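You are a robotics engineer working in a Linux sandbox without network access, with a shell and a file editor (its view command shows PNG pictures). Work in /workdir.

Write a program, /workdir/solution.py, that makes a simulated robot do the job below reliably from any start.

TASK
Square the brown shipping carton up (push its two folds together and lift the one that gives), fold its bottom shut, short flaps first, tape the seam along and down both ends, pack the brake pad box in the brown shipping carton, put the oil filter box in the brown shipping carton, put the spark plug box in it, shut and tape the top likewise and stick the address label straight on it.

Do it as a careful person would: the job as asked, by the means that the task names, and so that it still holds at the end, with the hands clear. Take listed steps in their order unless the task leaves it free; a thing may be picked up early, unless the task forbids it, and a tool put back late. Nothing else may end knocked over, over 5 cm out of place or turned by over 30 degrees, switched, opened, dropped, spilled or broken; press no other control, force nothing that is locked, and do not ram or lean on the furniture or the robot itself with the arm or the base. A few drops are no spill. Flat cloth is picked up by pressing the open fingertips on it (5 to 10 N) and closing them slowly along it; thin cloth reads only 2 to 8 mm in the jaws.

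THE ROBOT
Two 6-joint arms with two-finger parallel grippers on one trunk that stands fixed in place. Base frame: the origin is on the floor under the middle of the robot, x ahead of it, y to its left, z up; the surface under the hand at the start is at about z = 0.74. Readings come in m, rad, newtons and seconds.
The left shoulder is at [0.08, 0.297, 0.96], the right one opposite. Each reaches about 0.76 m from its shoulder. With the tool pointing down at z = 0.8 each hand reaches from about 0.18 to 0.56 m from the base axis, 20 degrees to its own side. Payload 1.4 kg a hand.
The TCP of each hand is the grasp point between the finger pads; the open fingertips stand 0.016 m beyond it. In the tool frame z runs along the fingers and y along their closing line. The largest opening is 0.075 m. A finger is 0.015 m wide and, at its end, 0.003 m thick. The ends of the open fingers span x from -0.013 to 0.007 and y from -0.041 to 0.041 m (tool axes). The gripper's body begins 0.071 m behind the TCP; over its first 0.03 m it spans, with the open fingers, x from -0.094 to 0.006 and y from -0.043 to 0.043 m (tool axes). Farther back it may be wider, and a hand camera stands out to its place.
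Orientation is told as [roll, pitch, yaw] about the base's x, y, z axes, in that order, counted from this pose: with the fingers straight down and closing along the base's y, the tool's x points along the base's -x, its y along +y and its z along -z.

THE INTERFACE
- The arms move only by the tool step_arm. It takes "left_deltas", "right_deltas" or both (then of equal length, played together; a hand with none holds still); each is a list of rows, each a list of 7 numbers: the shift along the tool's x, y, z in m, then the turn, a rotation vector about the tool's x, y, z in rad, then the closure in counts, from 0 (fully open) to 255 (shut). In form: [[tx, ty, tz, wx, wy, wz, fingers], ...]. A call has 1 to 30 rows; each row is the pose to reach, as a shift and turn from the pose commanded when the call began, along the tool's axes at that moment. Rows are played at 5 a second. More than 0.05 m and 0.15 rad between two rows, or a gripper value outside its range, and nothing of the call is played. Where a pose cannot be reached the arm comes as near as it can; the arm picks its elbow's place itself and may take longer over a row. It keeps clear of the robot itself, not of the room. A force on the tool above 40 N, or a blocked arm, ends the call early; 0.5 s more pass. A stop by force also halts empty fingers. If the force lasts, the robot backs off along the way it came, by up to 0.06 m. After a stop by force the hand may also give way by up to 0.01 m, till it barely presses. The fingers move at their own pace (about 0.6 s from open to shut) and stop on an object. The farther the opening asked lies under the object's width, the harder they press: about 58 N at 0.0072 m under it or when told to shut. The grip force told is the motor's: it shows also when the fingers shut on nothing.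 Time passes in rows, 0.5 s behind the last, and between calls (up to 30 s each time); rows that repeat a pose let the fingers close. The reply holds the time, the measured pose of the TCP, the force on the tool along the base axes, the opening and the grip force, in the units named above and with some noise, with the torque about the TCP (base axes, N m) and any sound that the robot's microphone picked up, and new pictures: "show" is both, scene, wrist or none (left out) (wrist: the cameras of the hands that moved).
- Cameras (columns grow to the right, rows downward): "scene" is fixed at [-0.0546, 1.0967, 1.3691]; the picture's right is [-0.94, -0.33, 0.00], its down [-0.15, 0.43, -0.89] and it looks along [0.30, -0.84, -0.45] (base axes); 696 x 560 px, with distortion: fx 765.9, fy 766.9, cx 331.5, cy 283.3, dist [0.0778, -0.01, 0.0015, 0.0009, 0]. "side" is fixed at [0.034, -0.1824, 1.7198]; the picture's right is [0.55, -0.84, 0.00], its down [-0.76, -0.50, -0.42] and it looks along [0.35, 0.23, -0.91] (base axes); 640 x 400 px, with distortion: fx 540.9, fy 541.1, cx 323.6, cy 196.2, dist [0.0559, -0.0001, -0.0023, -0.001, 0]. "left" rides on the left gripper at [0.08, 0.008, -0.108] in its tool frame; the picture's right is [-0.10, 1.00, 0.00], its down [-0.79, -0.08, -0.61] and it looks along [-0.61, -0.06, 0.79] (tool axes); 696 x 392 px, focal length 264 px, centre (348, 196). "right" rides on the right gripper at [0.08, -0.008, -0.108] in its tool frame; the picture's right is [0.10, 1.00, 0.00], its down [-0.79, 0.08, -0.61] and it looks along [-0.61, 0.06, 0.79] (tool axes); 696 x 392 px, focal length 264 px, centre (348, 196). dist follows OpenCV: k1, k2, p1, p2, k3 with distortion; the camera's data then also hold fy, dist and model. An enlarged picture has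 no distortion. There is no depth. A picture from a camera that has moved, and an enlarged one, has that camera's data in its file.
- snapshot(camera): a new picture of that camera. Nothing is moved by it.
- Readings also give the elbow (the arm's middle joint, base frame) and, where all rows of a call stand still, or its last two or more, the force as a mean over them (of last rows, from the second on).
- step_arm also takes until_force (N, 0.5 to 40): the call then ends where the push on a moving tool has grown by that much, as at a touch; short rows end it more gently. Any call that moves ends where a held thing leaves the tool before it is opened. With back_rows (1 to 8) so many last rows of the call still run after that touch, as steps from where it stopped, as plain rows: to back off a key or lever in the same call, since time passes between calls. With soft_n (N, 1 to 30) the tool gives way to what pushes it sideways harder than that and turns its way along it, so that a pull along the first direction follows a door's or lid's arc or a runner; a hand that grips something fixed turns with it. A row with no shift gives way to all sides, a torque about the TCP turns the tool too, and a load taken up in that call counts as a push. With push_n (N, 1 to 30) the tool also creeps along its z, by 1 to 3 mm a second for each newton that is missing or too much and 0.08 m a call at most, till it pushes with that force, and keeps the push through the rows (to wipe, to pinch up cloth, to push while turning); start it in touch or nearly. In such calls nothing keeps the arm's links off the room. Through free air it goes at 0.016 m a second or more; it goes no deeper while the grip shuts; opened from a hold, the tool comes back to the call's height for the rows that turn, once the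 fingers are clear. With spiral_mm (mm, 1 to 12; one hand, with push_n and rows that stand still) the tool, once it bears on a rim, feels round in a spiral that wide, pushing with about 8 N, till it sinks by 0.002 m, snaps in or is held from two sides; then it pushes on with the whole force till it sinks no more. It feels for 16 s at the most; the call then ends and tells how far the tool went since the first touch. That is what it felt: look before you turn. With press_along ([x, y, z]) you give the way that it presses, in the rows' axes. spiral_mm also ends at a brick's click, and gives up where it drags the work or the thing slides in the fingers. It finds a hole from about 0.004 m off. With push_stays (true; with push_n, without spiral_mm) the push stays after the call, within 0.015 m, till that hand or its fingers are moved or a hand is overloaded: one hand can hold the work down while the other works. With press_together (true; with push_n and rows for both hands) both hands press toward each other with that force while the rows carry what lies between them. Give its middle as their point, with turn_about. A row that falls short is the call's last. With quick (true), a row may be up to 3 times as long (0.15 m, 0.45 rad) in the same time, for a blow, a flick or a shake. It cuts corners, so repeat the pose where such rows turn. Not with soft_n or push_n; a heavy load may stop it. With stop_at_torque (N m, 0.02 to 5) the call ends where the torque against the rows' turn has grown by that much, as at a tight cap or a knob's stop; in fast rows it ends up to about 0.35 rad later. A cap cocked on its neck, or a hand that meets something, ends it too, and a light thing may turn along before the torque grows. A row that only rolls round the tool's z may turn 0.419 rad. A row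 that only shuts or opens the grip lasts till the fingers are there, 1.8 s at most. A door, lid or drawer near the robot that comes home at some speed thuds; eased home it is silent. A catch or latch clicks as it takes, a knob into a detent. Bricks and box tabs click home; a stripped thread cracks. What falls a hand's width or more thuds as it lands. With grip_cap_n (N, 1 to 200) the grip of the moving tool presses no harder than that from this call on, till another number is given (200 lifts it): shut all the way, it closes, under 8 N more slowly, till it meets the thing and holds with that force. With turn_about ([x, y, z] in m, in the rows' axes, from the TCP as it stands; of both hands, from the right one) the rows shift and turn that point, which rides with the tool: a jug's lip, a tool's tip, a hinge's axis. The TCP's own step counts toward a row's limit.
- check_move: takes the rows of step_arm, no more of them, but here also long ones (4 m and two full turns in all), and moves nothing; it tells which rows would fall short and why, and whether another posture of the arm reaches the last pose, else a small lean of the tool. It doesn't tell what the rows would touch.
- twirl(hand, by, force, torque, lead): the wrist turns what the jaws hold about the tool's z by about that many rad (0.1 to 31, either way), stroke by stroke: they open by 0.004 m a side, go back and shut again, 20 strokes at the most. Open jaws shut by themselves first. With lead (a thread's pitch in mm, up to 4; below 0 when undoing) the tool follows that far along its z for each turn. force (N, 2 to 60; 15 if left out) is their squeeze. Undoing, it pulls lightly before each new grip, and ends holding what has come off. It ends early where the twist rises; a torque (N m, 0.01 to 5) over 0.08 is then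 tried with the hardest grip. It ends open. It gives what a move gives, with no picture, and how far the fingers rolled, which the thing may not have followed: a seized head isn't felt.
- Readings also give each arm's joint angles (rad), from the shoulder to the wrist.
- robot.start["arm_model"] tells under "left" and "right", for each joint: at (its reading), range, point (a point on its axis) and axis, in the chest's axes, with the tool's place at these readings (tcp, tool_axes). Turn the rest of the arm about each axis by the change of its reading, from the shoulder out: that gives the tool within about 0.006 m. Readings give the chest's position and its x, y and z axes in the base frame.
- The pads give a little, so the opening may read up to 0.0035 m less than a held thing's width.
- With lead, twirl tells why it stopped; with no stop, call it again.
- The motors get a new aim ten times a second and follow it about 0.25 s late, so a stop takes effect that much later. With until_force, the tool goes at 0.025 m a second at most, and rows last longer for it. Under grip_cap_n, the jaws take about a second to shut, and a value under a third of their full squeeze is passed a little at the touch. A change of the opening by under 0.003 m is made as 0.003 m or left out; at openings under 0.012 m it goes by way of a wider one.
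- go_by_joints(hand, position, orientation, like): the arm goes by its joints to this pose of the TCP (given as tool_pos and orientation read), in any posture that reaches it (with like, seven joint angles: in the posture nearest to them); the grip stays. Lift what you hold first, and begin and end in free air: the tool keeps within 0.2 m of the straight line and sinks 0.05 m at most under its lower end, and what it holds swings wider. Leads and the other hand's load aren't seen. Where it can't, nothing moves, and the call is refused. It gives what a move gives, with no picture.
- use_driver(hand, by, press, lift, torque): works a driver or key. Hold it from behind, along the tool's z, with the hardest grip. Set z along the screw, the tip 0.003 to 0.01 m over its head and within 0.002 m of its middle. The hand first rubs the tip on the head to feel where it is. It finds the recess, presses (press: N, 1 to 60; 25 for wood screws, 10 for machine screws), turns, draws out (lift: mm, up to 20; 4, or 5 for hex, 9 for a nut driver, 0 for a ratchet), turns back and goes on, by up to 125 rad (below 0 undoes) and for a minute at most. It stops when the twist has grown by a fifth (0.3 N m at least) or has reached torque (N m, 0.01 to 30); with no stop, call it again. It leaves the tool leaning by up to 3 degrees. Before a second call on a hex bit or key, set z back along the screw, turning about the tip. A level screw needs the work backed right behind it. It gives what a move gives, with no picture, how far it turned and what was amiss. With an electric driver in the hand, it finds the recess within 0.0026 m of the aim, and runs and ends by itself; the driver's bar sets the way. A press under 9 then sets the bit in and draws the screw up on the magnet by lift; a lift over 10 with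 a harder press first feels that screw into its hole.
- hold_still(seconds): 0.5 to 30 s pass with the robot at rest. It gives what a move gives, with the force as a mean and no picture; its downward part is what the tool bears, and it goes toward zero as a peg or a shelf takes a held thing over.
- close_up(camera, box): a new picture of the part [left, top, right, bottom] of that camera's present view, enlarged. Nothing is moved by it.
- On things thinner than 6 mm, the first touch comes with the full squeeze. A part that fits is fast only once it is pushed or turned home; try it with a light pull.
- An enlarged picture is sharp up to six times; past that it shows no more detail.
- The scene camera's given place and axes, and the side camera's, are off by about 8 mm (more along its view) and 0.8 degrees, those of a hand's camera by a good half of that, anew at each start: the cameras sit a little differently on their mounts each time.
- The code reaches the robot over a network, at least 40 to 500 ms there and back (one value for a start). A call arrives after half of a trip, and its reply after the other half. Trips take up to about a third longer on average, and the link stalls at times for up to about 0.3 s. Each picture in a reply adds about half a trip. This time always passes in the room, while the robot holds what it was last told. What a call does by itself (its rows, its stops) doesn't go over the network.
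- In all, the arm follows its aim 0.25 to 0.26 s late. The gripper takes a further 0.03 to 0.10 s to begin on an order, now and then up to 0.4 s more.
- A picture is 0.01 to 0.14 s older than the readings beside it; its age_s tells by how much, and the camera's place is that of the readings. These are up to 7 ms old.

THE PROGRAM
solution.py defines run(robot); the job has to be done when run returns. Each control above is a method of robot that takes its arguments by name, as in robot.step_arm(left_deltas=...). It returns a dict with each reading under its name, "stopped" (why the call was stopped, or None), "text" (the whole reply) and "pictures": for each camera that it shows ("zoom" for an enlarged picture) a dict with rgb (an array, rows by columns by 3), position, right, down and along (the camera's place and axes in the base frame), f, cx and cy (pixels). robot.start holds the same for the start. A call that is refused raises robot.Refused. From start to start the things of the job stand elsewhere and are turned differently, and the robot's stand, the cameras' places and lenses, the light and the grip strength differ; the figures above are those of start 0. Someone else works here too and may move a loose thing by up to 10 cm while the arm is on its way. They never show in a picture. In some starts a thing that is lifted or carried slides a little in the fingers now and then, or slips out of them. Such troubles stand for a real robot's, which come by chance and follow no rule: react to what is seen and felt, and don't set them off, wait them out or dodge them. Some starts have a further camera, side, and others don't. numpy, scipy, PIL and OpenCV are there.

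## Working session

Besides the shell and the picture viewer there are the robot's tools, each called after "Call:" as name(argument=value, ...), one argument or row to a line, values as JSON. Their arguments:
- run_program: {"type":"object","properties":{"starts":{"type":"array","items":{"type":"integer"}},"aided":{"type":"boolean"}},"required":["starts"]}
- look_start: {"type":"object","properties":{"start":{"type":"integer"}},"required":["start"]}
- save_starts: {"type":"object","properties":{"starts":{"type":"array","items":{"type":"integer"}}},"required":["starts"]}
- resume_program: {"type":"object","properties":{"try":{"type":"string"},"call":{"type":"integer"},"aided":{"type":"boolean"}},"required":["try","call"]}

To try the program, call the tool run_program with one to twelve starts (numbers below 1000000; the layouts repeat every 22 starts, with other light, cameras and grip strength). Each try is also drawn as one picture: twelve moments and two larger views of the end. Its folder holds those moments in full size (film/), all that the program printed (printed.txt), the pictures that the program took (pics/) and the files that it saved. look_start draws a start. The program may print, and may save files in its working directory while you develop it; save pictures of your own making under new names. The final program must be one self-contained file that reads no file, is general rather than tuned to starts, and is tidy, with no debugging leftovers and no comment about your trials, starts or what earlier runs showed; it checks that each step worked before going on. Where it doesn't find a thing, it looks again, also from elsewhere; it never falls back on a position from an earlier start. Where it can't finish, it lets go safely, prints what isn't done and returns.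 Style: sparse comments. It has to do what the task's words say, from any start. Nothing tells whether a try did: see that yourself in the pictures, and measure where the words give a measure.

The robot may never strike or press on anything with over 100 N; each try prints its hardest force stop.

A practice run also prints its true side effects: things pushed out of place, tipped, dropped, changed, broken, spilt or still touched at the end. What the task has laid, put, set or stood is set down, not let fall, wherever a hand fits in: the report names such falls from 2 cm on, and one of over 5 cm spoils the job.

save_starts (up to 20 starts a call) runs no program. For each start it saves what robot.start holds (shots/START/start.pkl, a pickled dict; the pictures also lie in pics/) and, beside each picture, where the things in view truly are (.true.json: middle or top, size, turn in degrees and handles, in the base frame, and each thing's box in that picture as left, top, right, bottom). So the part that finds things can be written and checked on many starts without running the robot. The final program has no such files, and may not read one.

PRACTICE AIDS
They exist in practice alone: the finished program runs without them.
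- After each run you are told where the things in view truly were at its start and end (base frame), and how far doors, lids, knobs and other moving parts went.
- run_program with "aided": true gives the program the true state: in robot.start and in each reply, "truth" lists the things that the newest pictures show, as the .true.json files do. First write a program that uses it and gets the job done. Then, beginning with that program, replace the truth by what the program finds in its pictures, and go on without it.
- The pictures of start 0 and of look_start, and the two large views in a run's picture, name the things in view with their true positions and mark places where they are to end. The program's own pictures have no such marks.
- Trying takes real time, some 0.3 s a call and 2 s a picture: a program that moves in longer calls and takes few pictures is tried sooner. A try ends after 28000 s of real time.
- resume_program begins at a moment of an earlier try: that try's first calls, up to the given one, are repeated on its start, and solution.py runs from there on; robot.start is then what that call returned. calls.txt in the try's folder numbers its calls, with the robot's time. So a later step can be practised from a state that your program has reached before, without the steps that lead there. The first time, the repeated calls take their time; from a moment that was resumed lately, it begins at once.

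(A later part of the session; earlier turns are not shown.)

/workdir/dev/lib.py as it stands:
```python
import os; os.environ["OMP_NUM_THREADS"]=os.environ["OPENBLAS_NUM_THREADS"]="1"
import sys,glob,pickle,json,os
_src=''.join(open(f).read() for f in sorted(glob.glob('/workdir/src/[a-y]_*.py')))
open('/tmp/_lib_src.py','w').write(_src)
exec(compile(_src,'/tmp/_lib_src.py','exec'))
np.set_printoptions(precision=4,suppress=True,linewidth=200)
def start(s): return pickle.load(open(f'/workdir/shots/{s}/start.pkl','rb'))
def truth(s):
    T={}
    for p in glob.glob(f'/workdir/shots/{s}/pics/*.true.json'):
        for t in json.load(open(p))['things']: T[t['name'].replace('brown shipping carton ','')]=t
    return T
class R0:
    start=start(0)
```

```bash
cd /workdir && cat src/j_tape.py src/y_job.py
```

```text
# ---------------------------------------------------------------- taping

class Taper(Worker):
    GRASP = pose((0.035, 0, 0.024), down(math.pi, rad(-10)))
    HOLD = tip_at(vec(0, 0.07, LID), down(rad(-90), rad(38)))
    ANCHORS = [tip_at(vec(0.05, 0.02, LID), leaning(down(rad(spin)), heading(rad(way)), rad(lean)))
               for lean in (62, 52, 70) for way in (30, 10, 50) for spin in (-90, -135, -45)]
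    # The roller's way: along the seam, over the lid, the handle's lean in degrees, and the push ahead and down.
    NEAR_END = [(-0.119, -0.047, 0, 0, 0), (-0.119, -0.047, 0, 5.5, 0), (-0.119, -0.02, 0, 5, -1), (-0.119, -0.002, 2, 3, -1),
                (-0.117, 0.016, 5, 1.5, -0.5), (-0.1, 0.015, 10, 1, 0)]
    NEAR_HALF = [(-0.097, 0.012, 12, 1, 5), (-0.07, 0.012, 15, 1, 6), (-0.04, 0.012, 15, 1, 8), (-0.01, 0.012, 15, 1, 9)]
    FAR_HALF = [(0.02, 0.012, 22, 1, 7), (0.05, 0.012, 30, 1, 7), (0.08, 0.012, 38, 1, 7), (0.096, 0.012, 42, 1, 6)]
    FAR_END = [(0.105, 0.012, 42, 1, 1), (0.124, 0.008, 42, 0.5, 0), (0.121, -0.008, 42, -3, 0.5), (0.121, -0.028, 42, -5, 1),
               (0.121, -0.047, 42, -5, 1)]
    CUT = [(0.135, -0.047, 42, 0, 0), (0.16, -0.02, 35, 0.5, 0), (0.19, 0.02, 25, 1, 0), (0.21, 0.04, 20, 1, 0)]

    @staticmethod
    def gun_at(L, along, height, tilt, across=0.0):
        """The gun upright over the seam, with its roller here and its handle leaning ahead by the tilt."""
        R = axes(vec(-1, 0, 0), x=vec(0, -math.sin(rad(tilt)), -math.cos(rad(tilt))))
        return L @ pose(vec(across, along, LID + height), R) @ pose(-ROLLER)

    def seize(self, H):
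        body, eyes = self.body, self.eyes
        if body.right.load:
            return
        self.approach("gun", right=shifted(eyes.pose("gun") @ H, 0.06 * UP), grip={"right": 0.06})
        T = eyes.pose("gun") @ H
        body.move(right=shifted(T, 0.008 * UP), speed=0.08)
        body.settle("right")
        body.move(right=T, speed=0.04)
        if not 0.012 < body.grip("right", SHUT) < 0.03:
            body.grip("right", 0.06)
            raise Failed("the jaws missed the tape gun's handle")
        eyes.take("gun")
        self.hold(H)
        body.move(right=shifted(T, 0.03 * UP), speed=0.05, hold=1)

    def hold(self, H):
        arm, self.H = self.body.right, H
        arm.load, arm.carried = "gun", np.c_[apply(inv(H), GUN_BALLS[:, :3]), GUN_BALLS[:, 3]]
        arm.weight, arm.weight_at, arm.push_at = GUN_WEIGHT, apply(inv(H), (0.12, 0.015, 0.029)), apply(inv(H), ROLLER)

    def lay(self, G):
        body = self.body
        body.go(right=eased("right", shifted(G @ self.H, 0.05 * UP)), settle=False)
        self.hold(self.eyes.gun_in_hand(self.H))
        T = G @ self.H
        body.move(right=shifted(T, 0.02 * UP), speed=0.05, hold=1)
        body.settle("right")
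        body.move(right=shifted(T, 0.002 * UP), speed=0.03, hold=1)
        body.right.let_go()
        self.eyes.put("gun", G)
        body.move(right=T, hold=1, rows=2)
        body.grip("right", 0.06)
        body.move(right=eased("right", shifted(T, 0.07 * UP)))
        self.eyes.look("gun")

    def shift_gun(self, goal):
        G = self.eyes.pose("gun")
        options = [pose((0.03, 0, 0.024), down(0, rad(p))) for p in (30, 15, 45, 0)]
        H, merit = self.body.best("right", options, lambda H: [shifted(F @ H, z * UP) for F in (G, goal) for z in (0, 0.07)], ignore=("gun", "table"))
        print('shift gun', merit)  # dev
        self.seize(H)
        self.lay(goal)

    def hold_flaps(self, L):
        body, T = self.body, L @ self.HOLD
        self.approach("carton", left=shifted(T, 0.09 * UP), grip={"left": OPEN})
        body.move(left=shifted(T, 0.055 * UP), speed=0.08, hold=1)
        body.settle("left")
        body.move(left=shifted(T, 0.035 * UP), speed=0.05)
        body.move(left=T, push={"left": -10 * UP}, speed=0.04, hold=1)
        body.move(push={"left": -12 * UP}, grip={"left": 0.034}, rows=3, hold=2)
        if body.left.miss(UP) > 0.008 or body.left.miss(L[:3, 0]) > 0.013:
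            raise Failed("the long flaps are not held down")
        self.carton.fold(90, *HINGE)
        self.eyes.loosen()
        self.eyes.note()
        self.check('held')

    def roll(self, L, way, held=True):
        """Leads the roller along the way; a left hand that holds the carton bears against its push."""
        body, ahead = self.body, L[:3, 1]
        for along, height, tilt, forward, downward in way:
            push = {"right": forward * ahead - downward * UP}
            if held:
                push["left"] = -12 * UP - 0.6 * forward * ahead
            body.move(right=self.gun_at(L, along, height, tilt, self.across) @ self.H, push=push, speed=0.04, hold=1, rows=2)
            self.across -= 0.7 * apply(inv(L) @ body.right.pose @ inv(self.H), ROLLER)[0]
            self.gun_report(f'{along} {height}')

    def best_anchor(self, L, ignore=()):
        """Where the left fingertips can press the carton on the table, clear of the gun's way down the far end."""
        body = self.body
        way = [solve("right", self.gun_at(L, *row[:3]) @ self.H)[0] for row in (self.FAR_END[1], self.FAR_END[-1], self.CUT[-1])]
        Q = np.array([solve("left", L @ A)[0] for A in self.ANCHORS])
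        clear = (np.min([body.room("left", ("",), 0, q)(Q)[:, 0] for q in way], 0) - 0.025) / 0.03
        k, merit = body.best("left", np.argsort(-clear, kind="stable")[:14], lambda k: [shifted(L @ self.ANCHORS[k], 0.03 * UP)],
                             lambda k: clear[k], ignore=ignore, width=0)
        return self.ANCHORS[k], merit

    def anchor(self, L):
        body = self.body
        A, merit = self.best_anchor(L)
        print('anchor', merit, A[:3, 2])  # dev
        body.go(left=shifted(L @ A, 0.03 * UP), grip={"left": SHUT})
        body.move(left=shifted(L @ A, 0.004 * UP), speed=0.05)
        body.move(push={"left": -12 * UP}, rows=4, hold=1)

    def start_strip(self, L):
        """Rolls up the near end, harder each time until the tape is heard to unwind."""
        body = self.body
        for share in (1, 1.35, 1.7):
            body.move(right=[self.gun_at(L, -0.14, height, 0) @ self.H for height in (0.02, -0.047)[share == 1:]])
            body.settle("right")
            body.heard.clear()
            self.roll(L, np.array(self.NEAR_END) * (1, 1, 1, share, 1))
            if "rip" in body.heard:
                return
        raise Failed("the tape does not stick")

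    def tape(self):
        body, eyes = self.body, self.eyes
        self.seize(self.GRASP)
        self.hold_flaps(self.carton.level())
        body.go(right=self.gun_at(self.carton.level(), -0.16, -0.04, 0) @ self.H)
        self.hold(eyes.gun_in_hand(self.H))
        eyes.find("carton")
        L, self.across = self.carton.level(), 0.0
        self.start_strip(L)
        self.roll(L, self.NEAR_HALF)
        body.move(left=shifted(body.left.aim, 0.012 * UP), push={"left": STILL}, speed=0.02)
        body.move(left=eased("left", shifted(body.left.aim, 0.04 * UP + 0.07 * L[:3, 1] + 0.03 * L[:3, 0])))
        body.go(left=pose((0.4, 0.45, 1.0), down(0, 0.6)))
        self.roll(L, self.FAR_HALF, held=False)
        self.anchor(L)
        self.roll(L, self.FAR_END + self.CUT)
        body.move(left=eased("left", shifted(body.left.aim, 0.03 * UP + 0.02 * L[:3, 1])), push=SLACK, speed=0.06)
        body.rest("left")

    def inspect(self):
        """Looks whether tape, which is redder than card, runs along the seam and down both ends."""
        body, L = self.body, self.carton.level()
        goals = {}
        for side in SIDES:
            end = SIGN[side] * L[:3, 1]
            target = apply(L, (0, SIGN[side] * LENGTH / 2, LID - 0.02))
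            options = [target + reach * (rz(rad(way)) @ end * math.cos(rad(rise)) + UP * math.sin(rad(rise)))
                       for way in (0, 30, -30, 55, -55) for reach in (0.22, 0.28) for rise in (35, 50, 20)]
            T, merit = choose([T for point in options for T in self.eyes.lookouts(side, point, target)], lambda T: [body.merit(side, [T], width=OPEN)], 0.8)
            goals[side] = T if merit > 0.1 else REST[side]
        body.go(**goals, grip=dict.fromkeys(SIDES, OPEN), settle=False)
        self.eyes.look()
        way = [(sign * (LENGTH / 2 + BOARD), LID - 0.02) for sign in (-1, 1)] + [(along, LID) for along in np.linspace(-0.09, 0.09, 5)]
        points = [[(across, *spot) for across in (-0.008, 0, 0.008, -0.05, -0.042, 0.042, 0.05)] for spot in way]
        red = self.eyes.colours(apply(self.carton.level(), points))[..., 0]
        redder = (np.ma.median(red[..., :3], -1) - np.ma.median(red[..., 3:], -1)).max(0)
        print('redder', (100 * redder).round())  # dev
        if redder.filled(1).min() < 0.04:
            raise Failed("the tape does not run all the way")


# ---------------------------------------------------------------- the job

LOOSE = ("carton", "gun", *GOODS)


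class Job(Worker):
    def __init__(self, robot):
        body = Body(robot)
        super().__init__(body, Eyes(body))
        self.gun_home, self.taped = None, set()
        self.mover, self.folder, self.taper, self.packer, self.labeller = (
            kind(self.body, self.eyes) for kind in (Mover, Folder, Taper, Packer, Labeller))

    def on_table(self, points):
        """How far the points stay inside the table's edges."""
        local = apply(inv(self.eyes.pose("table")), points) - TABLETOP / 2 * (1, 0, 0)
        return (TABLETOP / 2 - np.abs(local))[..., :2].min(-1)

    def standing_merits(self, spot, half, overhang=0.0):
        rim = apply(spot, [(x * half[0], y * half[1], z) for x in np.linspace(-1, 1, 7) for y in np.linspace(-1, 1, 7) for z in (0.01, 0.07)])
        yield (self.on_table(rim).min() + overhang) / 0.012
        yield min(box_distance(rim, box).min() for name, box in self.body.boxes.items() if name.startswith(("feeder", "leaflet"))) / 0.035

    @staticmethod
    def first_turn(start, end):
        return [start @ pose((-0.015, 0, HEIGHTS[0])), end @ pose(0.16 * UP, ry(rad(70)))]

    def turning_merits(self, spot):
        yield from self.standing_merits(spot, (0.08, 0.11))
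        L = shifted(spot, HEIGHTS[3] * UP)
        yield 0.5 + self.body.merit("left", [self.packer.lowered(L, name, 1, 0) for name in GOODS], ("table", *LOOSE), 0)
        yield from (self.mover.best_pinch(side, self.first_turn(spot, spot), LOOSE)[1] for side in SIDES)

    def squaring_merits(self, B):
        body, folder = self.body, self.folder
        yield from self.standing_merits(B @ pose((0, -WIDTH / 2, 0)), (0.127, 0.18), 0.06)
        yield body.merit("right", [shifted(folder.on_fold(B, 0), -0.016 * B[:3, 1]), folder.on_fold(B, rad(146))], ("table", *LOOSE), 0)
        yield body.merit("left", [folder.backstop(B)], ("table", *LOOSE), 0)
        yield from (0.15 + self.mover.best_pinch(side, self.first_turn(B, self.turn_spot), LOOSE)[1] for side in SIDES)

    def taping_merits(self, spot):
        body, taper = self.body, self.taper
        yield from self.standing_merits(spot, (0.08, 0.11), 0.035)
        for height in HEIGHTS[1::2]:
            L = shifted(spot, height * UP)
            way = [taper.gun_at(L, *row[:3]) @ taper.GRASP for row in ((-0.15, -0.047, 0), taper.NEAR_HALF[0], taper.FAR_END[-1], taper.CUT[-1])]
            taper.hold(taper.GRASP)
            merits = body.merit("right", way, LOOSE, 0.022), taper.best_anchor(L, LOOSE)[1]
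            body.right.let_go()
            yield from merits
            yield body.merit("left", [L @ taper.HOLD], LOOSE)
            frames = [shifted(blend(self.turn_spot, spot, t), (height + rise) * UP) for t, rise in ((0, 0.015), (0.5, 0.04), (0.75, 0.04), (1, 0.015))]
            yield from (self.mover.best_pinch(side, frames, LOOSE)[1] for side in SIDES)

    def station_merits(self, S):
        balls = apply(S, GUN_BALLS[:, :3])
        yield self.on_table(balls[5:]).min() / 0.02
        yield (box_distance(balls, self.body.boxes["feeder"]) - GUN_BALLS[:, 3]).min() / 0.025
        yield self.body.merit("right", [shifted(S @ Taper.GRASP, z * UP) for z in (0, 0.08)], ("table", *LOOSE))

    def plan(self):
        """Chooses where the carton is squared, turned and taped, and where the gun lies ready to hand."""
        def spots(xs, ys, yaws, liked):
            numbers = sorted(itertools.product(xs, ys, np.radians(yaws)), key=lambda p: np.linalg.norm((p - liked) * (1, 1, 0.2)))
            return [on_table(p) for p in numbers]
        self.turn_spot, m1 = choose(spots(np.arange(0.35, 0.5, 0.01), np.arange(0.02, 0.17, 0.02), [0, -10, 10], vec(0.37, 0.02, 0)), self.turning_merits, 0.6)
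        here = vec(*self.carton.floor()[:2, 3], 0)
        self.flat_spot, self.flat_merit = choose(spots(np.arange(0.36, 0.5, 0.02), np.arange(-0.02, 0.2, 0.02), [0, 10, 20], here), self.squaring_merits, 0.8)
        self.tape_spot, m3 = choose(spots(np.arange(0.36, 0.52, 0.02), np.arange(-0.12, 0.1, 0.02), range(25, 76, 5), vec(0.44, -0.06, rad(55))),
                                    self.taping_merits, 0.8)
        self.gun_home = self.eyes.pose("gun")
        x, y, _ = apply(self.gun_home, ROLL)
        stations = spots(x + np.arange(-0.24, 0.01, 0.04), y + np.arange(-0.06, 0.1, 0.03), [25, 35, 45, 55], vec(x, y, rad(35)))
        self.gun_station, m4 = choose(stations @ pose(-ROLL * (1, 1, 0)), self.station_merits, 0.7)
        for S, m in ((self.turn_spot, self.turning_merits), (self.flat_spot, self.squaring_merits), (self.tape_spot, self.taping_merits), (self.gun_station, self.station_merits)):  # dev
            print('spot', m.__name__[:4], S[:2, 3].round(2), round(deg(azimuth(S[:3, 0]))), np.minimum(1, np.round(list(m(S)), 1)))  # dev

    def in_the_way(self, name, T, zones):
        """How far a box at this pose reaches into the zones."""
        rim = apply(T, GOODS[name] / 2 * np.array(list(itertools.product((-1, 0, 1), (-1, 1), (0, 2)))))
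        return -min(box_distance(rim, zone).min() for zone in zones)

    def free_places(self, name, zones):
        zones = zones + [(T, half + 0.03 * (other in GOODS)) for other, (T, half) in self.body.boxes.items() if other not in (name, "table")]
        places = sorted(itertools.product(np.arange(0.26, 0.66, 0.03), np.arange(-0.05, 0.56, 0.03)), key=lambda p: math.dist(p, (0.38, 0.38)))
        poses = [on_table((*place, rad(yaw))) for place in places if self.on_table((*place, 0)) > 0.05 for yaw in range(-180, 180, 30)]
        return [P for P in poses if self.in_the_way(name, P, zones) < -0.012]

    def park(self, names, zones):
        """Moves these boxes, if need be from hand to hand, out of the zones and to where the left hand can pack them from."""
        packer = self.packer

        def misplaced():
            return [name for name in names if self.in_the_way(name, self.eyes.pose(name), zones) > 0
                    or packer.handy(name, self.eyes.pose(name), self.turn_spot) < 0.2]

        def act(_):
            for relay, name in itertools.product((False, True), misplaced()):
                goals = [P for P in self.free_places(name, [] if relay else zones)
                         if (max(packer.ease("left", name, P @ H) for H in packer.grasps(name, (30,))) if relay else packer.handy(name, P, self.turn_spot)) > 0.5]
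                plan, merit = packer.plan_shift(name, goals)
                print('park', name, relay, len(goals), merit)  # dev
                if merit > 0.1:
                    return packer.shift_box(name, *plan)
            raise Failed("a box is out of the hands' reach")
        self.achieve("bring the goods to hand", lambda: not misplaced(), act, 3 + 2 * len(names))

    def make_room(self):
        B, target = self.carton.floor(), self.flat_spot
        zones = [(blend(B, target, t) @ pose((0, -WIDTH / 2, 0)), vec(0.137, 0.19, 1)) for t in (0.3, 0.6, 1)]
        zones += [(target @ pose((0, 0.1, 0)), vec(0.1, 0.08, 1)), (self.turn_spot, vec(0.137, 0.17, 1)), (self.tape_spot, vec(0.12, 0.17, 1))]
        frames = self.first_turn(target, self.turn_spot)
        hand = frames[0] @ self.mover.pinching("left", *self.mover.best_pinch("left", frames, LOOSE)[0], LENGTH / 2 + 0.015)
        zones += [(hand @ pose(ball[:3]), np.full(3, ball[3] + 0.015)) for ball in PALM if ball[3] > 0.02]
        self.park(GOODS, zones)

    def achieve(self, what, done, act, tries=3):
        """Acts until a look shows that the step is done; the act is told how often it has failed."""
        failures = moves = 0
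        while not done():
            if failures >= tries or moves > 5:
                raise Failed(f"could not {what}")
            try:
                act(failures)
                self.eyes.look()
            except Moved as trouble:
                print(trouble)
                moves += 1
                continue
            except Failed as trouble:
                print(f"trying to {what}: {trouble}")
                self.recover()
            failures += 1
        self.mark(what)

    def recover(self):
        body, eyes = self.body, self.eyes
        lost = {arm.load: arm for arm in body.arm.values() if arm.load in eyes.things and arm.width < 0.008}
        for name, arm in lost.items():
            eyes.put(name, eyes.pose(name))
            arm.let_go()
        for side in SIDES[::-1]:
            with contextlib.suppress(Failed):
                body.withdraw(side)
        eyes.look()
        for name in lost:
            eyes.take(name)
            if name not in GOODS or not self.packer.inside(name):
                eyes.put(name, eyes.pose(name))
                eyes.look(name)
        for side, arm in body.arm.items():
            if arm.load in GOODS:
                self.packer.put_on_table(side, arm.load, eyes.pose(arm.load))

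    def bring_gun(self, goal):
        self.achieve("move the tape gun", lambda: not self.body.right.load and near(self.eyes.pose("gun"), goal, 0.02, 0.15),
                     lambda _: self.taper.shift_gun(goal))

    def square(self):
        def act(failures):
            self.achieve("slide the flat carton", lambda: self.carton.angle > rad(12) or near(self.carton.floor(), self.flat_spot, 0.03, 0.15)
                         and min(self.squaring_merits(self.carton.floor())) > self.flat_merit / 2, lambda _: self.mover.slide_flat(self.flat_spot))
            B = self.folder.open_carton((0.005, 0.004, 0.0065, 0.003, 0.008)[failures])
            if B is not None:
                self.folder.overbend(B)
        self.achieve("square the carton", lambda: self.carton.angle > rad(74), act, 5)

    def turn_to(self, turns):
        self.achieve("turn the carton", lambda: self.carton.turns() == turns, lambda _: self.mover.turn(self.turn_spot), 6)

    def place(self, spot, slack=1.0):
        def act(_):
            if self.body.right.load == "gun":
                self.bring_gun(self.gun_station)
            self.mover.place(spot)
        self.achieve("place the carton", lambda: near(on_table(carton_numbers(self.carton)), spot, 0.022 * slack, 0.11 * slack), act, 5)

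    def fold(self, what, walls, done, act):
        self.eyes.loosen(*walls)
        self.achieve(what, done, act, 4)
        self.eyes.loosen()

    def shut(self):
        def fold_long(_):
            self.place(self.tape_spot, 1.5)
            self.folder.fold_long(side)
        self.fold("fold the short flaps", SIDES, lambda: min(self.carton.short_flaps()) > 84, lambda failures: self.folder.fold_short(150 + 4 * failures))
        self.place(self.tape_spot)
        for side in SIDES:
            self.fold("fold a long flap", [self.carton.long_wall(side)], lambda: self.carton.long_flap(side) > rad(38), fold_long)

    def tape(self):
        def act(_):
            try:
                self.place(self.tape_spot, 1.5)
                self.taper.tape()
                self.bring_gun(self.gun_station)
                self.taper.inspect()
            except Failed:
                self.carton.fold(55, "front", "back")
                self.eyes.loosen("front", "back")
                raise
            self.taped.add(self.carton.upper_end())
        self.achieve("tape the seam", lambda: self.carton.upper_end() in self.taped, act)

    def pack(self):
        self.fold("spread the short flaps", SIDES, lambda: max(self.carton.short_flaps()) < -12, lambda _: self.folder.spread_short())
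        for name in GOODS:
            self.achieve(f"pack the {name}", lambda: self.packer.inside(name), lambda _: self.packer.pack(name))

    def prepare(self):
        self.eyes.survey()
        self.plan()
        self.bring_gun(self.gun_station)
        self.make_room()

    def turn_over(self):
        self.place(self.turn_spot)
        self.turn_to(2)
        self.turn_to(3)

    def label(self):
        self.place(self.turn_spot)
        self.achieve("stick the label on", self.labeller.stuck, lambda _: self.labeller.stick())

    def let_go(self):
        """Sets down what the hands hold and takes them clear."""
        for step in (self.recover, lambda: self.gun_home is None or self.bring_gun(self.gun_home), self.body.rest):
            with contextlib.suppress(Failed):
                step()

    def run(self):
        steps = {"find the things and make room": self.prepare,
                 "square the carton": self.square,
                 "turn its bottom up": lambda: self.turn_to(1),
                 "fold the bottom shut": self.shut,
                 "tape the bottom": self.tape,
                 "turn the carton over": self.turn_over,
                 "pack the goods": self.pack,
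                 "fold the top shut": self.shut,
                 "tape the top": self.tape,
                 "put the tape gun back": lambda: self.bring_gun(self.gun_home),
                 "stick the label on": self.label}
        for k, step in enumerate(steps.values()):
            try:
                step()
            except Failed as trouble:
                print(f"Stopped: {trouble}. Not done: {', '.join(list(steps)[k:])}.")
                return self.let_go()
        print("The carton is packed, taped and labelled.")
```

```bash
cd /workdir && cat dev/o.sh dev/sum.sh dev/y1.py dev/b.sh; sh dev/o.sh 055_start6 20,83 170
```

```text
#!/bin/sh
# usage: dev/o.sh 054_start2 10,20
sed -n "$2p" /workdir/runs/$1/out.txt | sed 's/ tilt=-\?0 / /; s/  */ /g; s/np.float64//g' | cut -c1-${3:-180}
#!/bin/sh
# usage: dev/sum.sh 054
for d in /workdir/runs/$1_start*; do echo "== ${d##*/} $(grep -c '^see' $d/out.txt) $(tail -1 $d/out.txt | cut -c1-60)"; grep -n "BAD\|trying\|STOP\|Stopped\|has moved\|Error\|label at\|thud\|leant" $d/out.txt | sed 's/(the readings.*//' | cut -c1-130; done
def run(robot):
    job = begin(robot)
    try: job.run()
    except Exception: print(traceback.format_exc())
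    finally: save()
#!/bin/sh
# usage: dev/b.sh experiment.py [state.pkl]
cd /workdir
cat src/[a-y]_*.py dev/hooks.py > solution.py
if [ -n "$2" ]; then python3 -c "import sys,zlib,base64;print('STATE=%r'%base64.b64encode(zlib.compress(open('$2','rb').read())).decode())" >> solution.py; fi
cat $1 >> solution.py
python3 -c "import solution"
MARK 00_move 57 t 67.8
park brake pad box False 162 0.5
shift brake pad box left -0.2 [0.38 0.37 0.74]
see 4 #65 brake pad box 0.85 1 -2 -1 1s
the brake pad box has moved
park brake pad box False 162 0.6
shift brake pad box left 0 [0.38 0.37 0.74]
see 5 #71 brake pad box 0.86 1 0 -1 1s
set down [-0.0019 -0.0011 0.0036]
see 6 #86 brake pad box 0.86 2 -1 0 1s
see 7 #90 carton 0.90 1 -1 0 0 0 0 0 0 0 0 0 0 0 2s
park oil filter box False 160 0.6
shift oil filter box left 0 [0.47 0.4 0.74]
see 8 #96 oil filter box 0.81 0 3 0 1s
set down [-0. 0.0011 -0.0046]
see 9 #110 oil filter box 0.79 3 -1 -1 1s
see 10 #114 carton 0.90 1 -1 0 0 0 0 0 0 0 0 0 0 0 2s
park spark plug box False 76 0.6
shift spark plug box left 0 [0.5 0.31 0.74]
see 11 #120 spark plug box 0.80 1 -1 -1 1s
set down [-0.0009 -0.0004 0.0019]
see 12 #132 spark plug box 0.82 3 0 0 1s
see 13 #136 carton 0.90 1 -1 0 0 0 0 0 0 0 0 0 0 0 2s
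MARK 01_bring 136 t 173.3
see 14 #145 carton 0.88 1 -1 0 0 0 0 0 0 0 0 0 0 0 2s
see 15 #156 carton 0.91 0 -1 -1 0 0 0 0 0 0 0 0 0 0 2s
MARK 02_slide 156 t 202.6
see 16 #162 carton 0.84 0 0 0 0 0 0 0 0 0 0 0 0 0 2s
#172 open f=8 aim=2 angle=2.5 reach=-0.005 left=-0.000 le=[-1 0 0] re=[-5 5 1]: th=2 c=[478 -90 746] yaw=-0 turn=-0 FL=[-1 7 2] FR=[ 3 -8 1]
#173 open f=12 aim=4 angle=3.0 reach=-0.006 left=0.000 le=[-1 0 0] re=[-8 5 -4]: th=2 c=[477 -90 746] yaw=-1 turn=0 FL=[-1 10 4] FR=[ 3 -13 0]
#174 open f=15 aim=5 angle=3.3 reach=-0.006 left=0.000 le=[-2 0 0] re=[-10 5 -5]: th=2 c=[477 -90 747] yaw=-1 turn=0 FL=[-5 14 4] FR=[ 4 -15 1]
#175 open f=18 aim=5 angle=3.3 reach=-0.006 left=0.000 le=[-2 0 0] re=[-12 6 -6]: th=3 c=[476 -90 747] yaw=-1 turn=0 FL=[-1 17 4] FR=[ 1 -19 0]
#176 open f=22 aim=6 angle=3.4 reach=-0.007 left=0.000 le=[-2 0 -1] re=[-12 6 -6]: th=3 c=[476 -90 747] yaw=-1 turn=0 FL=[-2 19 4] FR=[ 1 -21 1]
#177 open f=26 aim=6 angle=3.4 reach=-0.007 left=0.000 le=[-2 0 0] re=[-13 6 -6]: th=3 c=[476 -90 747] yaw=-1 turn=-0 FL=[ 0 22 4] FR=[ 0 -25 0]
#178 open f=26 aim=6 angle=3.4 reach=-0.007 left=-0.000 le=[-3 0 -1] re=[-13 6 -6]: th=3 c=[476 -90 747] yaw=-1 turn=-0 FL=[-3 22 5] FR=[ 0 -25 1]
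#179 open f=26 aim=6 angle=3.4 reach=-0.007 left=-0.000 le=[-3 0 -1] re=[-13 6 -6]: th=3 c=[476 -90 747] yaw=-1 turn=-0 FL=[-3 22 4] FR=[ 0 -26 0]
#180 open f=26 aim=6 angle=3.4 reach=-0.007 left=-0.000 le=[-3 0 -1] re=[-13 6 -6]: th=3 c=[476 -90 747] yaw=-1 turn=-0 FL=[-3 22 4] FR=[ 1 -24 -1]
#181 open f=26 aim=6 angle=3.4 reach=-0.007 left=-0.000 le=[-3 0 -1] re=[-13 6 -6]: th=3 c=[476 -90 747] yaw=-1 turn=-0 FL=[-2 23 5] FR=[ 0 -25 0]
#182 open f=26 aim=6 angle=3.4 reach=-0.007 left=-0.000 le=[-3 0 -1] re=[-13 6 -6]: th=3 c=[476 -90 747] yaw=-1 turn=-0 FL=[-3 23 4] FR=[ 0 -24 0]
#183 open f=26 aim=6 angle=3.4 reach=-0.007 left=-0.000 le=[-3 0 -1] re=[-13 6 -6]: th=3 c=[476 -90 747] yaw=-1 turn=-0 FL=[-3 22 5] FR=[ 1 -25 0]
#184 open f=26 aim=6 angle=3.4 reach=-0.007 left=-0.000 le=[-3 0 -1] re=[-13 6 -6]: th=3 c=[476 -90 747] yaw=-1 turn=-0 FL=[-3 22 5] FR=[ 1 -26 0]
#185 open f=26 aim=6 angle=3.4 reach=-0.007 left=-0.000 le=[-3 0 -1] re=[-13 6 -6]: th=3 c=[476 -90 747] yaw=-1 turn=-0 FL=[-3 22 4] FR=[ 0 -25 0]
#186 open f=26 aim=6 angle=3.4 reach=-0.007 left=-0.000 le=[-3 0 -1] re=[-13 6 -6]: th=3 c=[476 -90 747] yaw=-1 turn=-0 FL=[-2 22 4] FR=[ 0 -25 1]
#187 open f=26 aim=6 angle=3.4 reach=-0.007 left=-0.000 le=[-3 0 -1] re=[-13 6 -6]: th=3 c=[476 -90 747] yaw=-1 turn=-0 FL=[-2 22 5] FR=[ 0 -27 1]
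see 17 #192 carton 0.83 0 0 0 0 0 0 0 0 0 0 0 0 0 2s
MARK 03_slide 192 t 241.2
see 18 #198 carton 0.83 0 -1 0 0 0 0 0 0 0 0 0 0 0 2s
#209 open f=8 aim=2 angle=3.9 reach=-0.011 left=-0.001 le=[-1 0 0] re=[ 1 11 4]: th=2 c=[481 -74 747] yaw=-3 turn=0 tilt=2 FL=[0 2 0] FR=[ 1 -3 2]
#210 open f=12 aim=6 angle=10.9 reach=-0.046 left=-0.036 le=[-12 -34 9] re=[-12 46 2]: th=2 c=[ 479 -100 746] yaw=-0 turn=0 FL=[0 1 2] FR=[ 2 0 -2]
see 19 #215 carton 0.86 0 -1 0 0 0 0 0 0 0 0 0 0 0 2s
MARK 04_slide 215 t 267.3
see 20 #222 carton 0.83 0 -1 0 0 0 0 0 0 0 0 0 0 0 2s
#233 open f=8 aim=2 angle=6.3 reach=-0.041 left=-0.019 le=[-10 -19 2] re=[-19 40 6]: th=2 c=[ 480 -107 747] yaw=-3 turn=0 tilt=2 FL=[-1 -1 1] FR=[2 0 0]
see 21 #238 carton 0.87 0 -1 0 0 0 0 0 0 0 0 0 0 0 2s
MARK 05_slide 238 t 293.8
see 22 #246 carton 0.88 0 0 0 0 0 0 0 0 0 0 0 0 0 2s
#257 open f=8 aim=2 angle=5.2 reach=-0.004 left=-0.000 le=[0 0 0] re=[2 4 8]: th=2 c=[482 -94 746] yaw=-3 turn=0 FL=[-1 7 3] FR=[ 2 -7 -1]
#258 open f=12 aim=8 angle=22.4 reach=-0.045 left=-0.037 le=[-14 -35 8] re=[-7 49 17]: th=2 c=[ 481 -124 746] yaw=1 turn=0 FL=[-3 1 2] FR=[ 0 0 -2]
see 23 #263 carton 0.86 0 -1 0 0 0 0 0 0 0 0 0 0 0 3s
MARK 06_slide 263 t 322.4
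see 24 #271 carton 0.84 0 -1 0 0 0 0 0 0 0 0 0 0 0 3s
#282 open f=8 aim=2 angle=7.9 reach=-0.035 left=-0.006 le=[ 1 -5 15] re=[-6 34 10]: th=2 c=[ 483 -118 746] yaw=-0 turn=0 FL=[0 5 8] FR=[ 5 -2 -2]
see 25 #287 carton 0.86 0 -1 0 0 0 0 0 0 0 0 0 0 0 2s
Stopped: could not square the carton. Not done: square the carton, turn its bottom up, fold the bottom shut, tape the bottom, turn the carton over, pack the goods, fold t
```

```bash
cd /workdir && cat dev/hooks.py | head -150; cat dev/lg.py
```

```text
import base64, pickle, re, time, builtins, traceback
OUT = []
def print(*a):
    OUT.append(' '.join(map(str, a)))
    if 'LOUD' in globals(): builtins.print(*a)
np.set_printoptions(precision=4, suppress=True, linewidth=200)
LOG = []
TRUTH = {}
SEEN = {}
COUNT = [0]
_call = Body.call
def note_truth(r):
    if r.get('truth') is not None:
        SEEN.clear(); SEEN.update({t['name'].replace('brown shipping carton ', ''): t for t in r['truth']}); TRUTH.update(SEEN)
def call(self, name, **kw):
    t = time.time()
    r = _call(self, name, **kw)
    COUNT[0] += 1; note_truth(r)
    LOG.append(dict(n=COUNT[0], name=name, kw=kw, r={k: v for k, v in r.items() if k != 'pictures'}, real=time.time() - t,
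                    pics={k: {a: b for a, b in p.items() if a != 'rgb'} for k, p in (r.get('pictures') or {}).items()}, aim={s: a.aim.copy() for s, a in self.arm.items()}, pose={s: a.pose for s, a in self.arm.items()}, push={s: a.push for s, a in self.arm.items()}))
    if r.get('stopped') and 'as much as was asked' not in r['stopped']: print('  STOP', COUNT[0], r['stopped'][:90])
    for x in r['text'].split('\n'):
        if not re.match(r'(clock|taken|hardest|stops so|left_|right_|chest|stopped|\w+ joints allow|[\d.]+ times|$)', x): print('  msg', COUNT[0], x[:170])
    return r
Body.call = call
JOB = []
def mark(_, tag):
    job = JOB[0]
    tag = f"{len(MARKS):02d}_{tag.split()[0]}"
    MARKS.append((tag, COUNT[0]))
    keep = lambda o, drop: {k: plain(v) for k, v in vars(o).items() if k not in drop}
    state = dict(n=COUNT[0], truth=TRUTH, marks=MARKS, arms={s: keep(a, ()) for s, a in job.body.arm.items()}, body=keep(job.body, ('robot', 'arm', 'left', 'right')),
                 eyes=job.eyes.state(), job=keep(job, ('body', 'eyes', *WORKERS)), **{w: keep(getattr(job, w), ('body', 'eyes')) for w in WORKERS})
    pickle.dump(state, open(f'state_{tag}.pkl', 'wb'))
    print('MARK', tag, COUNT[0], 't', next((l['r']['clock'] for l in LOG[::-1] if 'clock' in l['r']), 0))
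MARKS = []
WORKERS = ('mover', 'folder', 'taper', 'packer', 'labeller')
def plain(o):
    if type(o).__module__ == Body.__module__ and not isinstance(o, type): return {'@': type(o).__name__, 'v': {k: plain(v) for k, v in vars(o).items()}}
    if isinstance(o, dict): return {k: plain(v) for k, v in o.items()}
    if isinstance(o, list): return [plain(v) for v in o]
    return o
def unplain(d):
    if isinstance(d, dict) and '@' in d:
        o = object.__new__(globals()[d['@']]); vars(o).update({k: unplain(v) for k, v in d['v'].items()}); return o
    if isinstance(d, dict): return {k: unplain(v) for k, v in d.items()}
    if isinstance(d, list): return [unplain(v) for v in d]
    return d
def restore(job, d):
    COUNT[0] = d['n']; TRUTH.update(d['truth']); MARKS[:] = d['marks']
    for s in SIDES: vars(job.body.arm[s]).update(unplain(d['arms'][s]))
    vars(job.body).update(unplain(d['body'])); vars(job).update(unplain(d['job'])); job.eyes.restore(d['eyes'])
    for w in WORKERS: vars(getattr(job, w)).update(unplain(d[w]))
def begin(robot):
    job = Job(robot); JOB[:] = [job]
    if 'STATE' in globals():
        import zlib
        restore(job, pickle.loads(zlib.decompress(base64.b64decode(STATE))))
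    note_truth(robot.start)
    return job
def true_carton(T=None, guess=None):
    T = SEEN if T is None else T
    angle = next((rad(T[k]['now']) if k != 'back wall' else math.pi - rad(T[k]['now']) for k in ('left wall', 'right wall', 'back wall') if k in T), guess.angle if guess else rad(2))
    c = Carton(np.eye(4), angle, guess.flaps if guess else None)
    for w, e in c.flaps:
        if f'{w} {e} flap' in T: c.flaps[w, e] = rad(T[f'{w} {e} flap']['now'])
    A, B = [], []
    for k, (P, _) in c.panels().items():
        n = 'brown shipping carton' if k == 'front' else k + (' flap' if ' ' in k else ' wall')
        if n in T and (k != 'front' or T[n]['size'][2] < 0.01): A.append(P[:3, 3]); B.append(T[n]['centre'])
    if len(A) < 3: return guess
    A, B = np.array(A), np.array(B)
    R = Rotation.align_vectors(B - B.mean(0), A - A.mean(0))[0].as_matrix()
    c.T = pose(B.mean(0) - R @ A.mean(0), R); c.res = np.abs(apply(c.T, A) - B).max()
    return c
def brief(job, tag=''):
    job = JOB[0]; c = true_carton(guess=job.eyes.carton); b = job.body
    fl = ' '.join(f'{w[0]}{e[0]}={deg(a):.0f}' for (w, e), a in c.flaps.items() if abs(a) > 0.04 and (e == c.upper_end() or abs(deg(a) - 90) > 2.5))
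    print(f"#{COUNT[0]} {tag}: th={deg(c.angle):.0f} {fl} c={(1000*c.T[:3,3]).round().astype(int)} yaw={deg(azimuth(c.T[:3,1]))-90:.0f} turn={deg(math.atan2(-c.T[2,0],c.T[2,2])):.0f} tilt={deg(math.asin(c.T[2,1])):.0f} FL={b.left.force.round().astype(int)} FR={b.right.force.round().astype(int)}")
def err(arm): return f"e={np.round(1000*(arm.pose[:3,3]-arm.aim[:3,3]),1)} dq={np.round(np.degrees(arm.q-arm.aim_q),1)} F={arm.force} w={arm.width}"
def zoom(job, cam, pt, size):
    b = job.body
    p = b.robot.start['pictures'].get(cam) if cam in ('scene', 'side') else None
    if p is None: p = b.call('snapshot', camera=cam)['pictures'][cam]
    d = pt - p['position']; z = d @ p['along']; u = p['cx'] + p['f'] * (d @ p['right']) / z; v = p['cy'] + p['f'] * (d @ p['down']) / z
    w = size * p['f'] / z; h = w * p['rgb'].shape[0] / p['rgb'].shape[1]
    try: b.call('close_up', camera=cam, box=[int(max(0, u - w)), int(max(0, v - h)), int(min(p['rgb'].shape[1], u + w)), int(min(p['rgb'].shape[0], v + h))])
    except b.robot.Refused as e: print(e)
def check(job, tag):
    brief(job, tag + ' ' + ' '.join(f"{s[0]}e={np.round(1000*(a.pose[:3,3]-a.aim[:3,3])).astype(int)}" for s, a in job.body.arm.items()))
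Worker.check = Job.check = check
Worker.mark = Job.mark = mark
def unknown_state(u): return {k: v for k, v in vars(u).items() if k in ('value', 'mean', 'trust', 'seen')}
def eyes_state(e):
    return dict(u={g: {n: unknown_state(u) for n, u in getattr(e, g).items() if n != 'held gun'} for g in ('things', 'flaws', 'mounts')},
                rest=plain(dict(placed=[n for n in e.placed if n != 'held gun'], carton=e.carton, loose=set(e.loose), lens=e.lens, tints=e.tints)))
def eyes_restore(e, d):
    for g, us in d['u'].items():
        for n, u in us.items(): vars(getattr(e, g)[n]).update(u)
    vars(e).update(unplain(d['rest']))
Eyes.state, Eyes.restore = eyes_state, eyes_restore
_view, _snap, _find, _gun_in_hand, _survey = Eyes.view, Eyes.snap, Eyes.find, Eyes.gun_in_hand, Eyes.survey
SHOTS, SNAPS, TAKEN = [], [], [0]
def view(e, camera, picture=None):
    own = picture is None
    picture = picture or e.body.call('snapshot', camera=camera)['pictures'][camera]
    SHOTS.append(dict(n=COUNT[0], cam=camera, index=TAKEN[0] if own else None, pic={k: v for k, v in picture.items() if k != 'rgb' or not own}, truth=dict(TRUTH), seen=list(SEEN),
                      arms={s: dict(pose=a.told, q=a.joints, width=a.width, strain=a.strain) for s, a in e.body.arm.items()}))
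    TAKEN[0] += own
    return _view(e, camera, picture)
def snap(e):
    k = len(SHOTS); _snap(e)
    SEEN.update({n: TRUTH[n] for s in SHOTS[k:] for n in s['seen']})
    SNAPS.append(dict(n=COUNT[0], shots=range(k, len(SHOTS)), eyes=e.state(), seen=dict(SEEN), finds=[], H=JOB[0].taper.H if e.body.right.load == 'gun' else None))
def true_numbers(name, T):
    if name in GOODS and name in T: return vec(*T[name]['centre'][:2], rad(T[name]['yaw']))
    if name == 'feeder' and 'label feeder' in T: return vec(*T['label feeder']['centre'][:2], rad(T['label feeder']['yaw'] + 90))
    if name == 'gun' and 'red tape gun' in T: return vec(*T['red tape gun']['handles'][0][:2], rad(T['red tape gun']['yaw']))
def vision_error(name, value, true):
    d = value - true; d[2] = wrap(d[2], math.pi / 2 if name[0] == 'o' else math.pi if name in GOODS else 2 * math.pi)
    d = np.r_[1000 * d[:2], np.degrees(d[2:])]
    return d.round().astype(int), np.abs(d[:2]).max() > 6 or abs(d[2]) > 4 or (name == 'carton' and (abs(d[3]) > 5 or np.abs(d[4:]).max() > 7))
def find(e, name):
    t = time.time(); guess = e.carton; ok = _find(e, name)
    c = true_carton(guess=guess) if name == 'carton' else None
    true = carton_numbers(c) if c not in (None, guess) else true_numbers(name, SEEN)
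    SNAPS[-1]['finds'].append((name, true))
    d, bad = vision_error(name, e.things[name].value, true) if true is not None else (np.r_[1000 * e.things[name].value[:2], np.degrees(e.things[name].value[2:])].round().astype(int), False)
    print(f"{'BAD' if bad or not ok else 'see'} {len(SNAPS) - 1} #{COUNT[0]} {name} {e.share:.2f} {' '.join(map(str, d))} {time.time() - t:.0f}s")
    if 'TRUST' in globals() and true is not None and name in e.placed:
        if name == 'carton' and not (np.abs(d[:5]) > (6, 6, 4, 5, 9)).any() and ok: true[:3] = e.things[name].value[:3]
        if bad or not ok or name == 'carton': e.things[name].expect(true)
        if name == 'carton': e.carton = carton_at(true)
        return True
    return ok
def gun_in_hand(e, H):
    H2 = _gun_in_hand(e, H); P = e.body.right.pose; g = e.things['held gun']
    print('gun in hand', len(SNAPS) - 1, f'{g.confirmed():.2f}', g.value.round(3), 'roller err', (1000 * (apply(P @ inv(H2), ROLLER) - apply(true_gun(P @ inv(H)), ROLLER))).round() if TRUTH else '')
    return H2
def survey(e):
    _survey(e)
    for n in e.placed:
        true = true_numbers(n, TRUTH); print('survey', n, f'{e.things[n].confirmed():.2f}', e.things[n].value[:3].round(3), vision_error(n, e.things[n].value, true)[0] if true is not None else '')
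    for s in SIDES: print('flaws', s, (1000 * e.flaws[s].value).round().astype(int))
Eyes.view, Eyes.snap, Eyes.find, Eyes.gun_in_hand, Eyes.survey = view, snap, find, gun_in_hand, survey
def true_gun(guess):
    g = TRUTH['red tape gun']; h = vec(*g['handles'][0])
    a, b = unit(guess[:3, :3] @ vec(0.094, 0.0175, 0)), unit(g['centre'] - h)
import sys
from lib import *
L=pickle.load(open(sys.argv[1]+'/log.pkl','rb')); a,b=int(sys.argv[2]),int(sys.argv[3]); what=sys.argv[4:] or ['left','right']
ST=pickle.load(open(sorted(glob.glob(sys.argv[1]+'/state*'))[0],'rb')) if 'pose' not in L[0] else None
for l in L:
    if a<=l['n']<=b:
        r=l['r']; o=f"{l['n']} {l['name'][:4]} t={r.get('clock')} n={max(len(l['kw'].get(s+'_deltas',[])) for s in SIDES)}"
        for s in SIDES:
            if s in what and s+'_tool_pos' in r:
                R=Rotation.from_euler("xyz", r[s+"_orientation"]).as_matrix()@DOWN_POSE; T=l['pose'][s] if 'pose' in l else true_tool(s,np.delete(r[s+'_joint angles'],2),ST['arms'][s]['flaws'])
                o+=f" | {s[0]} tip={apply(T,TIP).round(3)} e={np.round(1000*(T[:3,3]-l['aim'][s][:3,3])).astype(int)} F={np.round(r[s+'_wrist_force']).astype(int)} w={r[s+'_grip_width']} g={r[s+'_gripper_force']}"
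        for t in r.get('truth') or []:
            if any(w in t['name'] for w in what if w not in SIDES) and 'flap' not in t['name'] and 'wall' not in t['name'] and 'inside' not in t['name']: o+=f" | {t['name'][:9]} {t['centre']} y{t['yaw']} t{t.get('tilt')} {t.get('handles','')}"
        print(o, (r.get('stopped') or '')[:60])
```

```bash
cd /workdir && ls runs/055_start6 runs/055_start6/film; cd dev; python3 lg.py ../runs/055_start6 165 178 right carton | cut -c1-220
```

```text
runs/055_start6:
calls.txt
film
film.png
log.pkl
out.txt
pics
printed.txt
snaps.pkl
solution.py
state_00_move.pkl
state_01_bring.pkl
state_02_slide.pkl
state_03_slide.pkl
state_04_slide.pkl
state_05_slide.pkl
state_06_slide.pkl
state_07_move.pkl

runs/055_start6/film:
00_0s.png
01_45s.png
02_70s.png
03_107s.png
04_143s.png
05_173s.png
06_210s.png
07_267s.png
08_318s.png
09_350s.png
10_379s.png
11_396s.png
165 step t=218.2 n=7 | r tip=[ 0.479 -0.302  0.742] e=[ 2  1 14] F=[0 0 4] w=0.0 g=43.2 | brown shi [0.478, -0.028, 0.742] y-90.0 t0  
166 step t=220.6 n=9 | r tip=[ 0.478 -0.28   0.751] e=[ 2 -1  5] F=[ 6 -2 -2] w=0.0 g=43.6 | brown shi [0.478, -0.024, 0.742] y-90.0 t0  
167 step t=221.7 n=2 | r tip=[ 0.482 -0.284  0.755] e=[6 0 9] F=[-2  1 -1] w=0.0 g=43.3 | brown shi [0.478, -0.024, 0.742] y-90.0 t0  
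168 step t=222.7 n=2 | r tip=[ 0.48  -0.285  0.753] e=[ 4 -2  7] F=[2 0 0] w=0.0 g=43.5 | brown shi [0.478, -0.024, 0.742] y-90.0 t0  
169 step t=223.7 n=2 | r tip=[ 0.479 -0.284  0.751] e=[ 3 -1  5] F=[1 1 1] w=0.0 g=43.4 | brown shi [0.478, -0.024, 0.742] y-90.0 t0  
170 step t=224.8 n=2 | r tip=[ 0.474 -0.282  0.749] e=[-2  1  3] F=[-4  3  2] w=0.0 g=43.2 | brown shi [0.478, -0.024, 0.742] y-90.0 t0  
171 step t=225.8 n=2 | r tip=[ 0.473 -0.282  0.745] e=[-4  1 -1] F=[-5  2  1] w=0.0 g=42.6 | brown shi [0.478, -0.024, 0.742] y-90.0 t0  
172 step t=226.8 n=2 | r tip=[ 0.471 -0.271  0.747] e=[-5  5  1] F=[ 3 -8  1] w=0.0 g=42.6 | brown shi [0.479, -0.015, 0.742] y-90.0 t0  
173 step t=227.7 n=1 | r tip=[ 0.468 -0.27   0.748] e=[-8  5 -4] F=[  3 -13   0] w=0.0 g=43.2 | brown shi [0.478, -0.015, 0.742] y-91.0 t0  
174 step t=228.5 n=1 | r tip=[ 0.466 -0.27   0.749] e=[-10   5  -5] F=[  4 -15   1] w=0.0 g=43.5 | brown shi [0.478, -0.015, 0.742] y-91.0 t0  
175 step t=229.3 n=1 | r tip=[ 0.464 -0.269  0.749] e=[-12   6  -6] F=[  1 -19   0] w=0.0 g=42.3 | brown shi [0.477, -0.015, 0.742] y-91.0 t0  
176 step t=230.2 n=1 | r tip=[ 0.464 -0.269  0.749] e=[-12   6  -6] F=[  1 -21   1] w=0.0 g=42.3 | brown shi [0.477, -0.015, 0.742] y-91.0 t0  
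177 step t=231.1 n=1 | r tip=[ 0.463 -0.269  0.749] e=[-13   6  -6] F=[  0 -25   0] w=0.0 g=43.0 | brown shi [0.477, -0.015, 0.742] y-91.0 t0  
178 step t=231.9 n=1 | r tip=[ 0.463 -0.269  0.749] e=[-13   6  -6] F=[  0 -25   1] w=0.0 g=42.7 | brown shi [0.477, -0.015, 0.742] y-91.0 t0  
```

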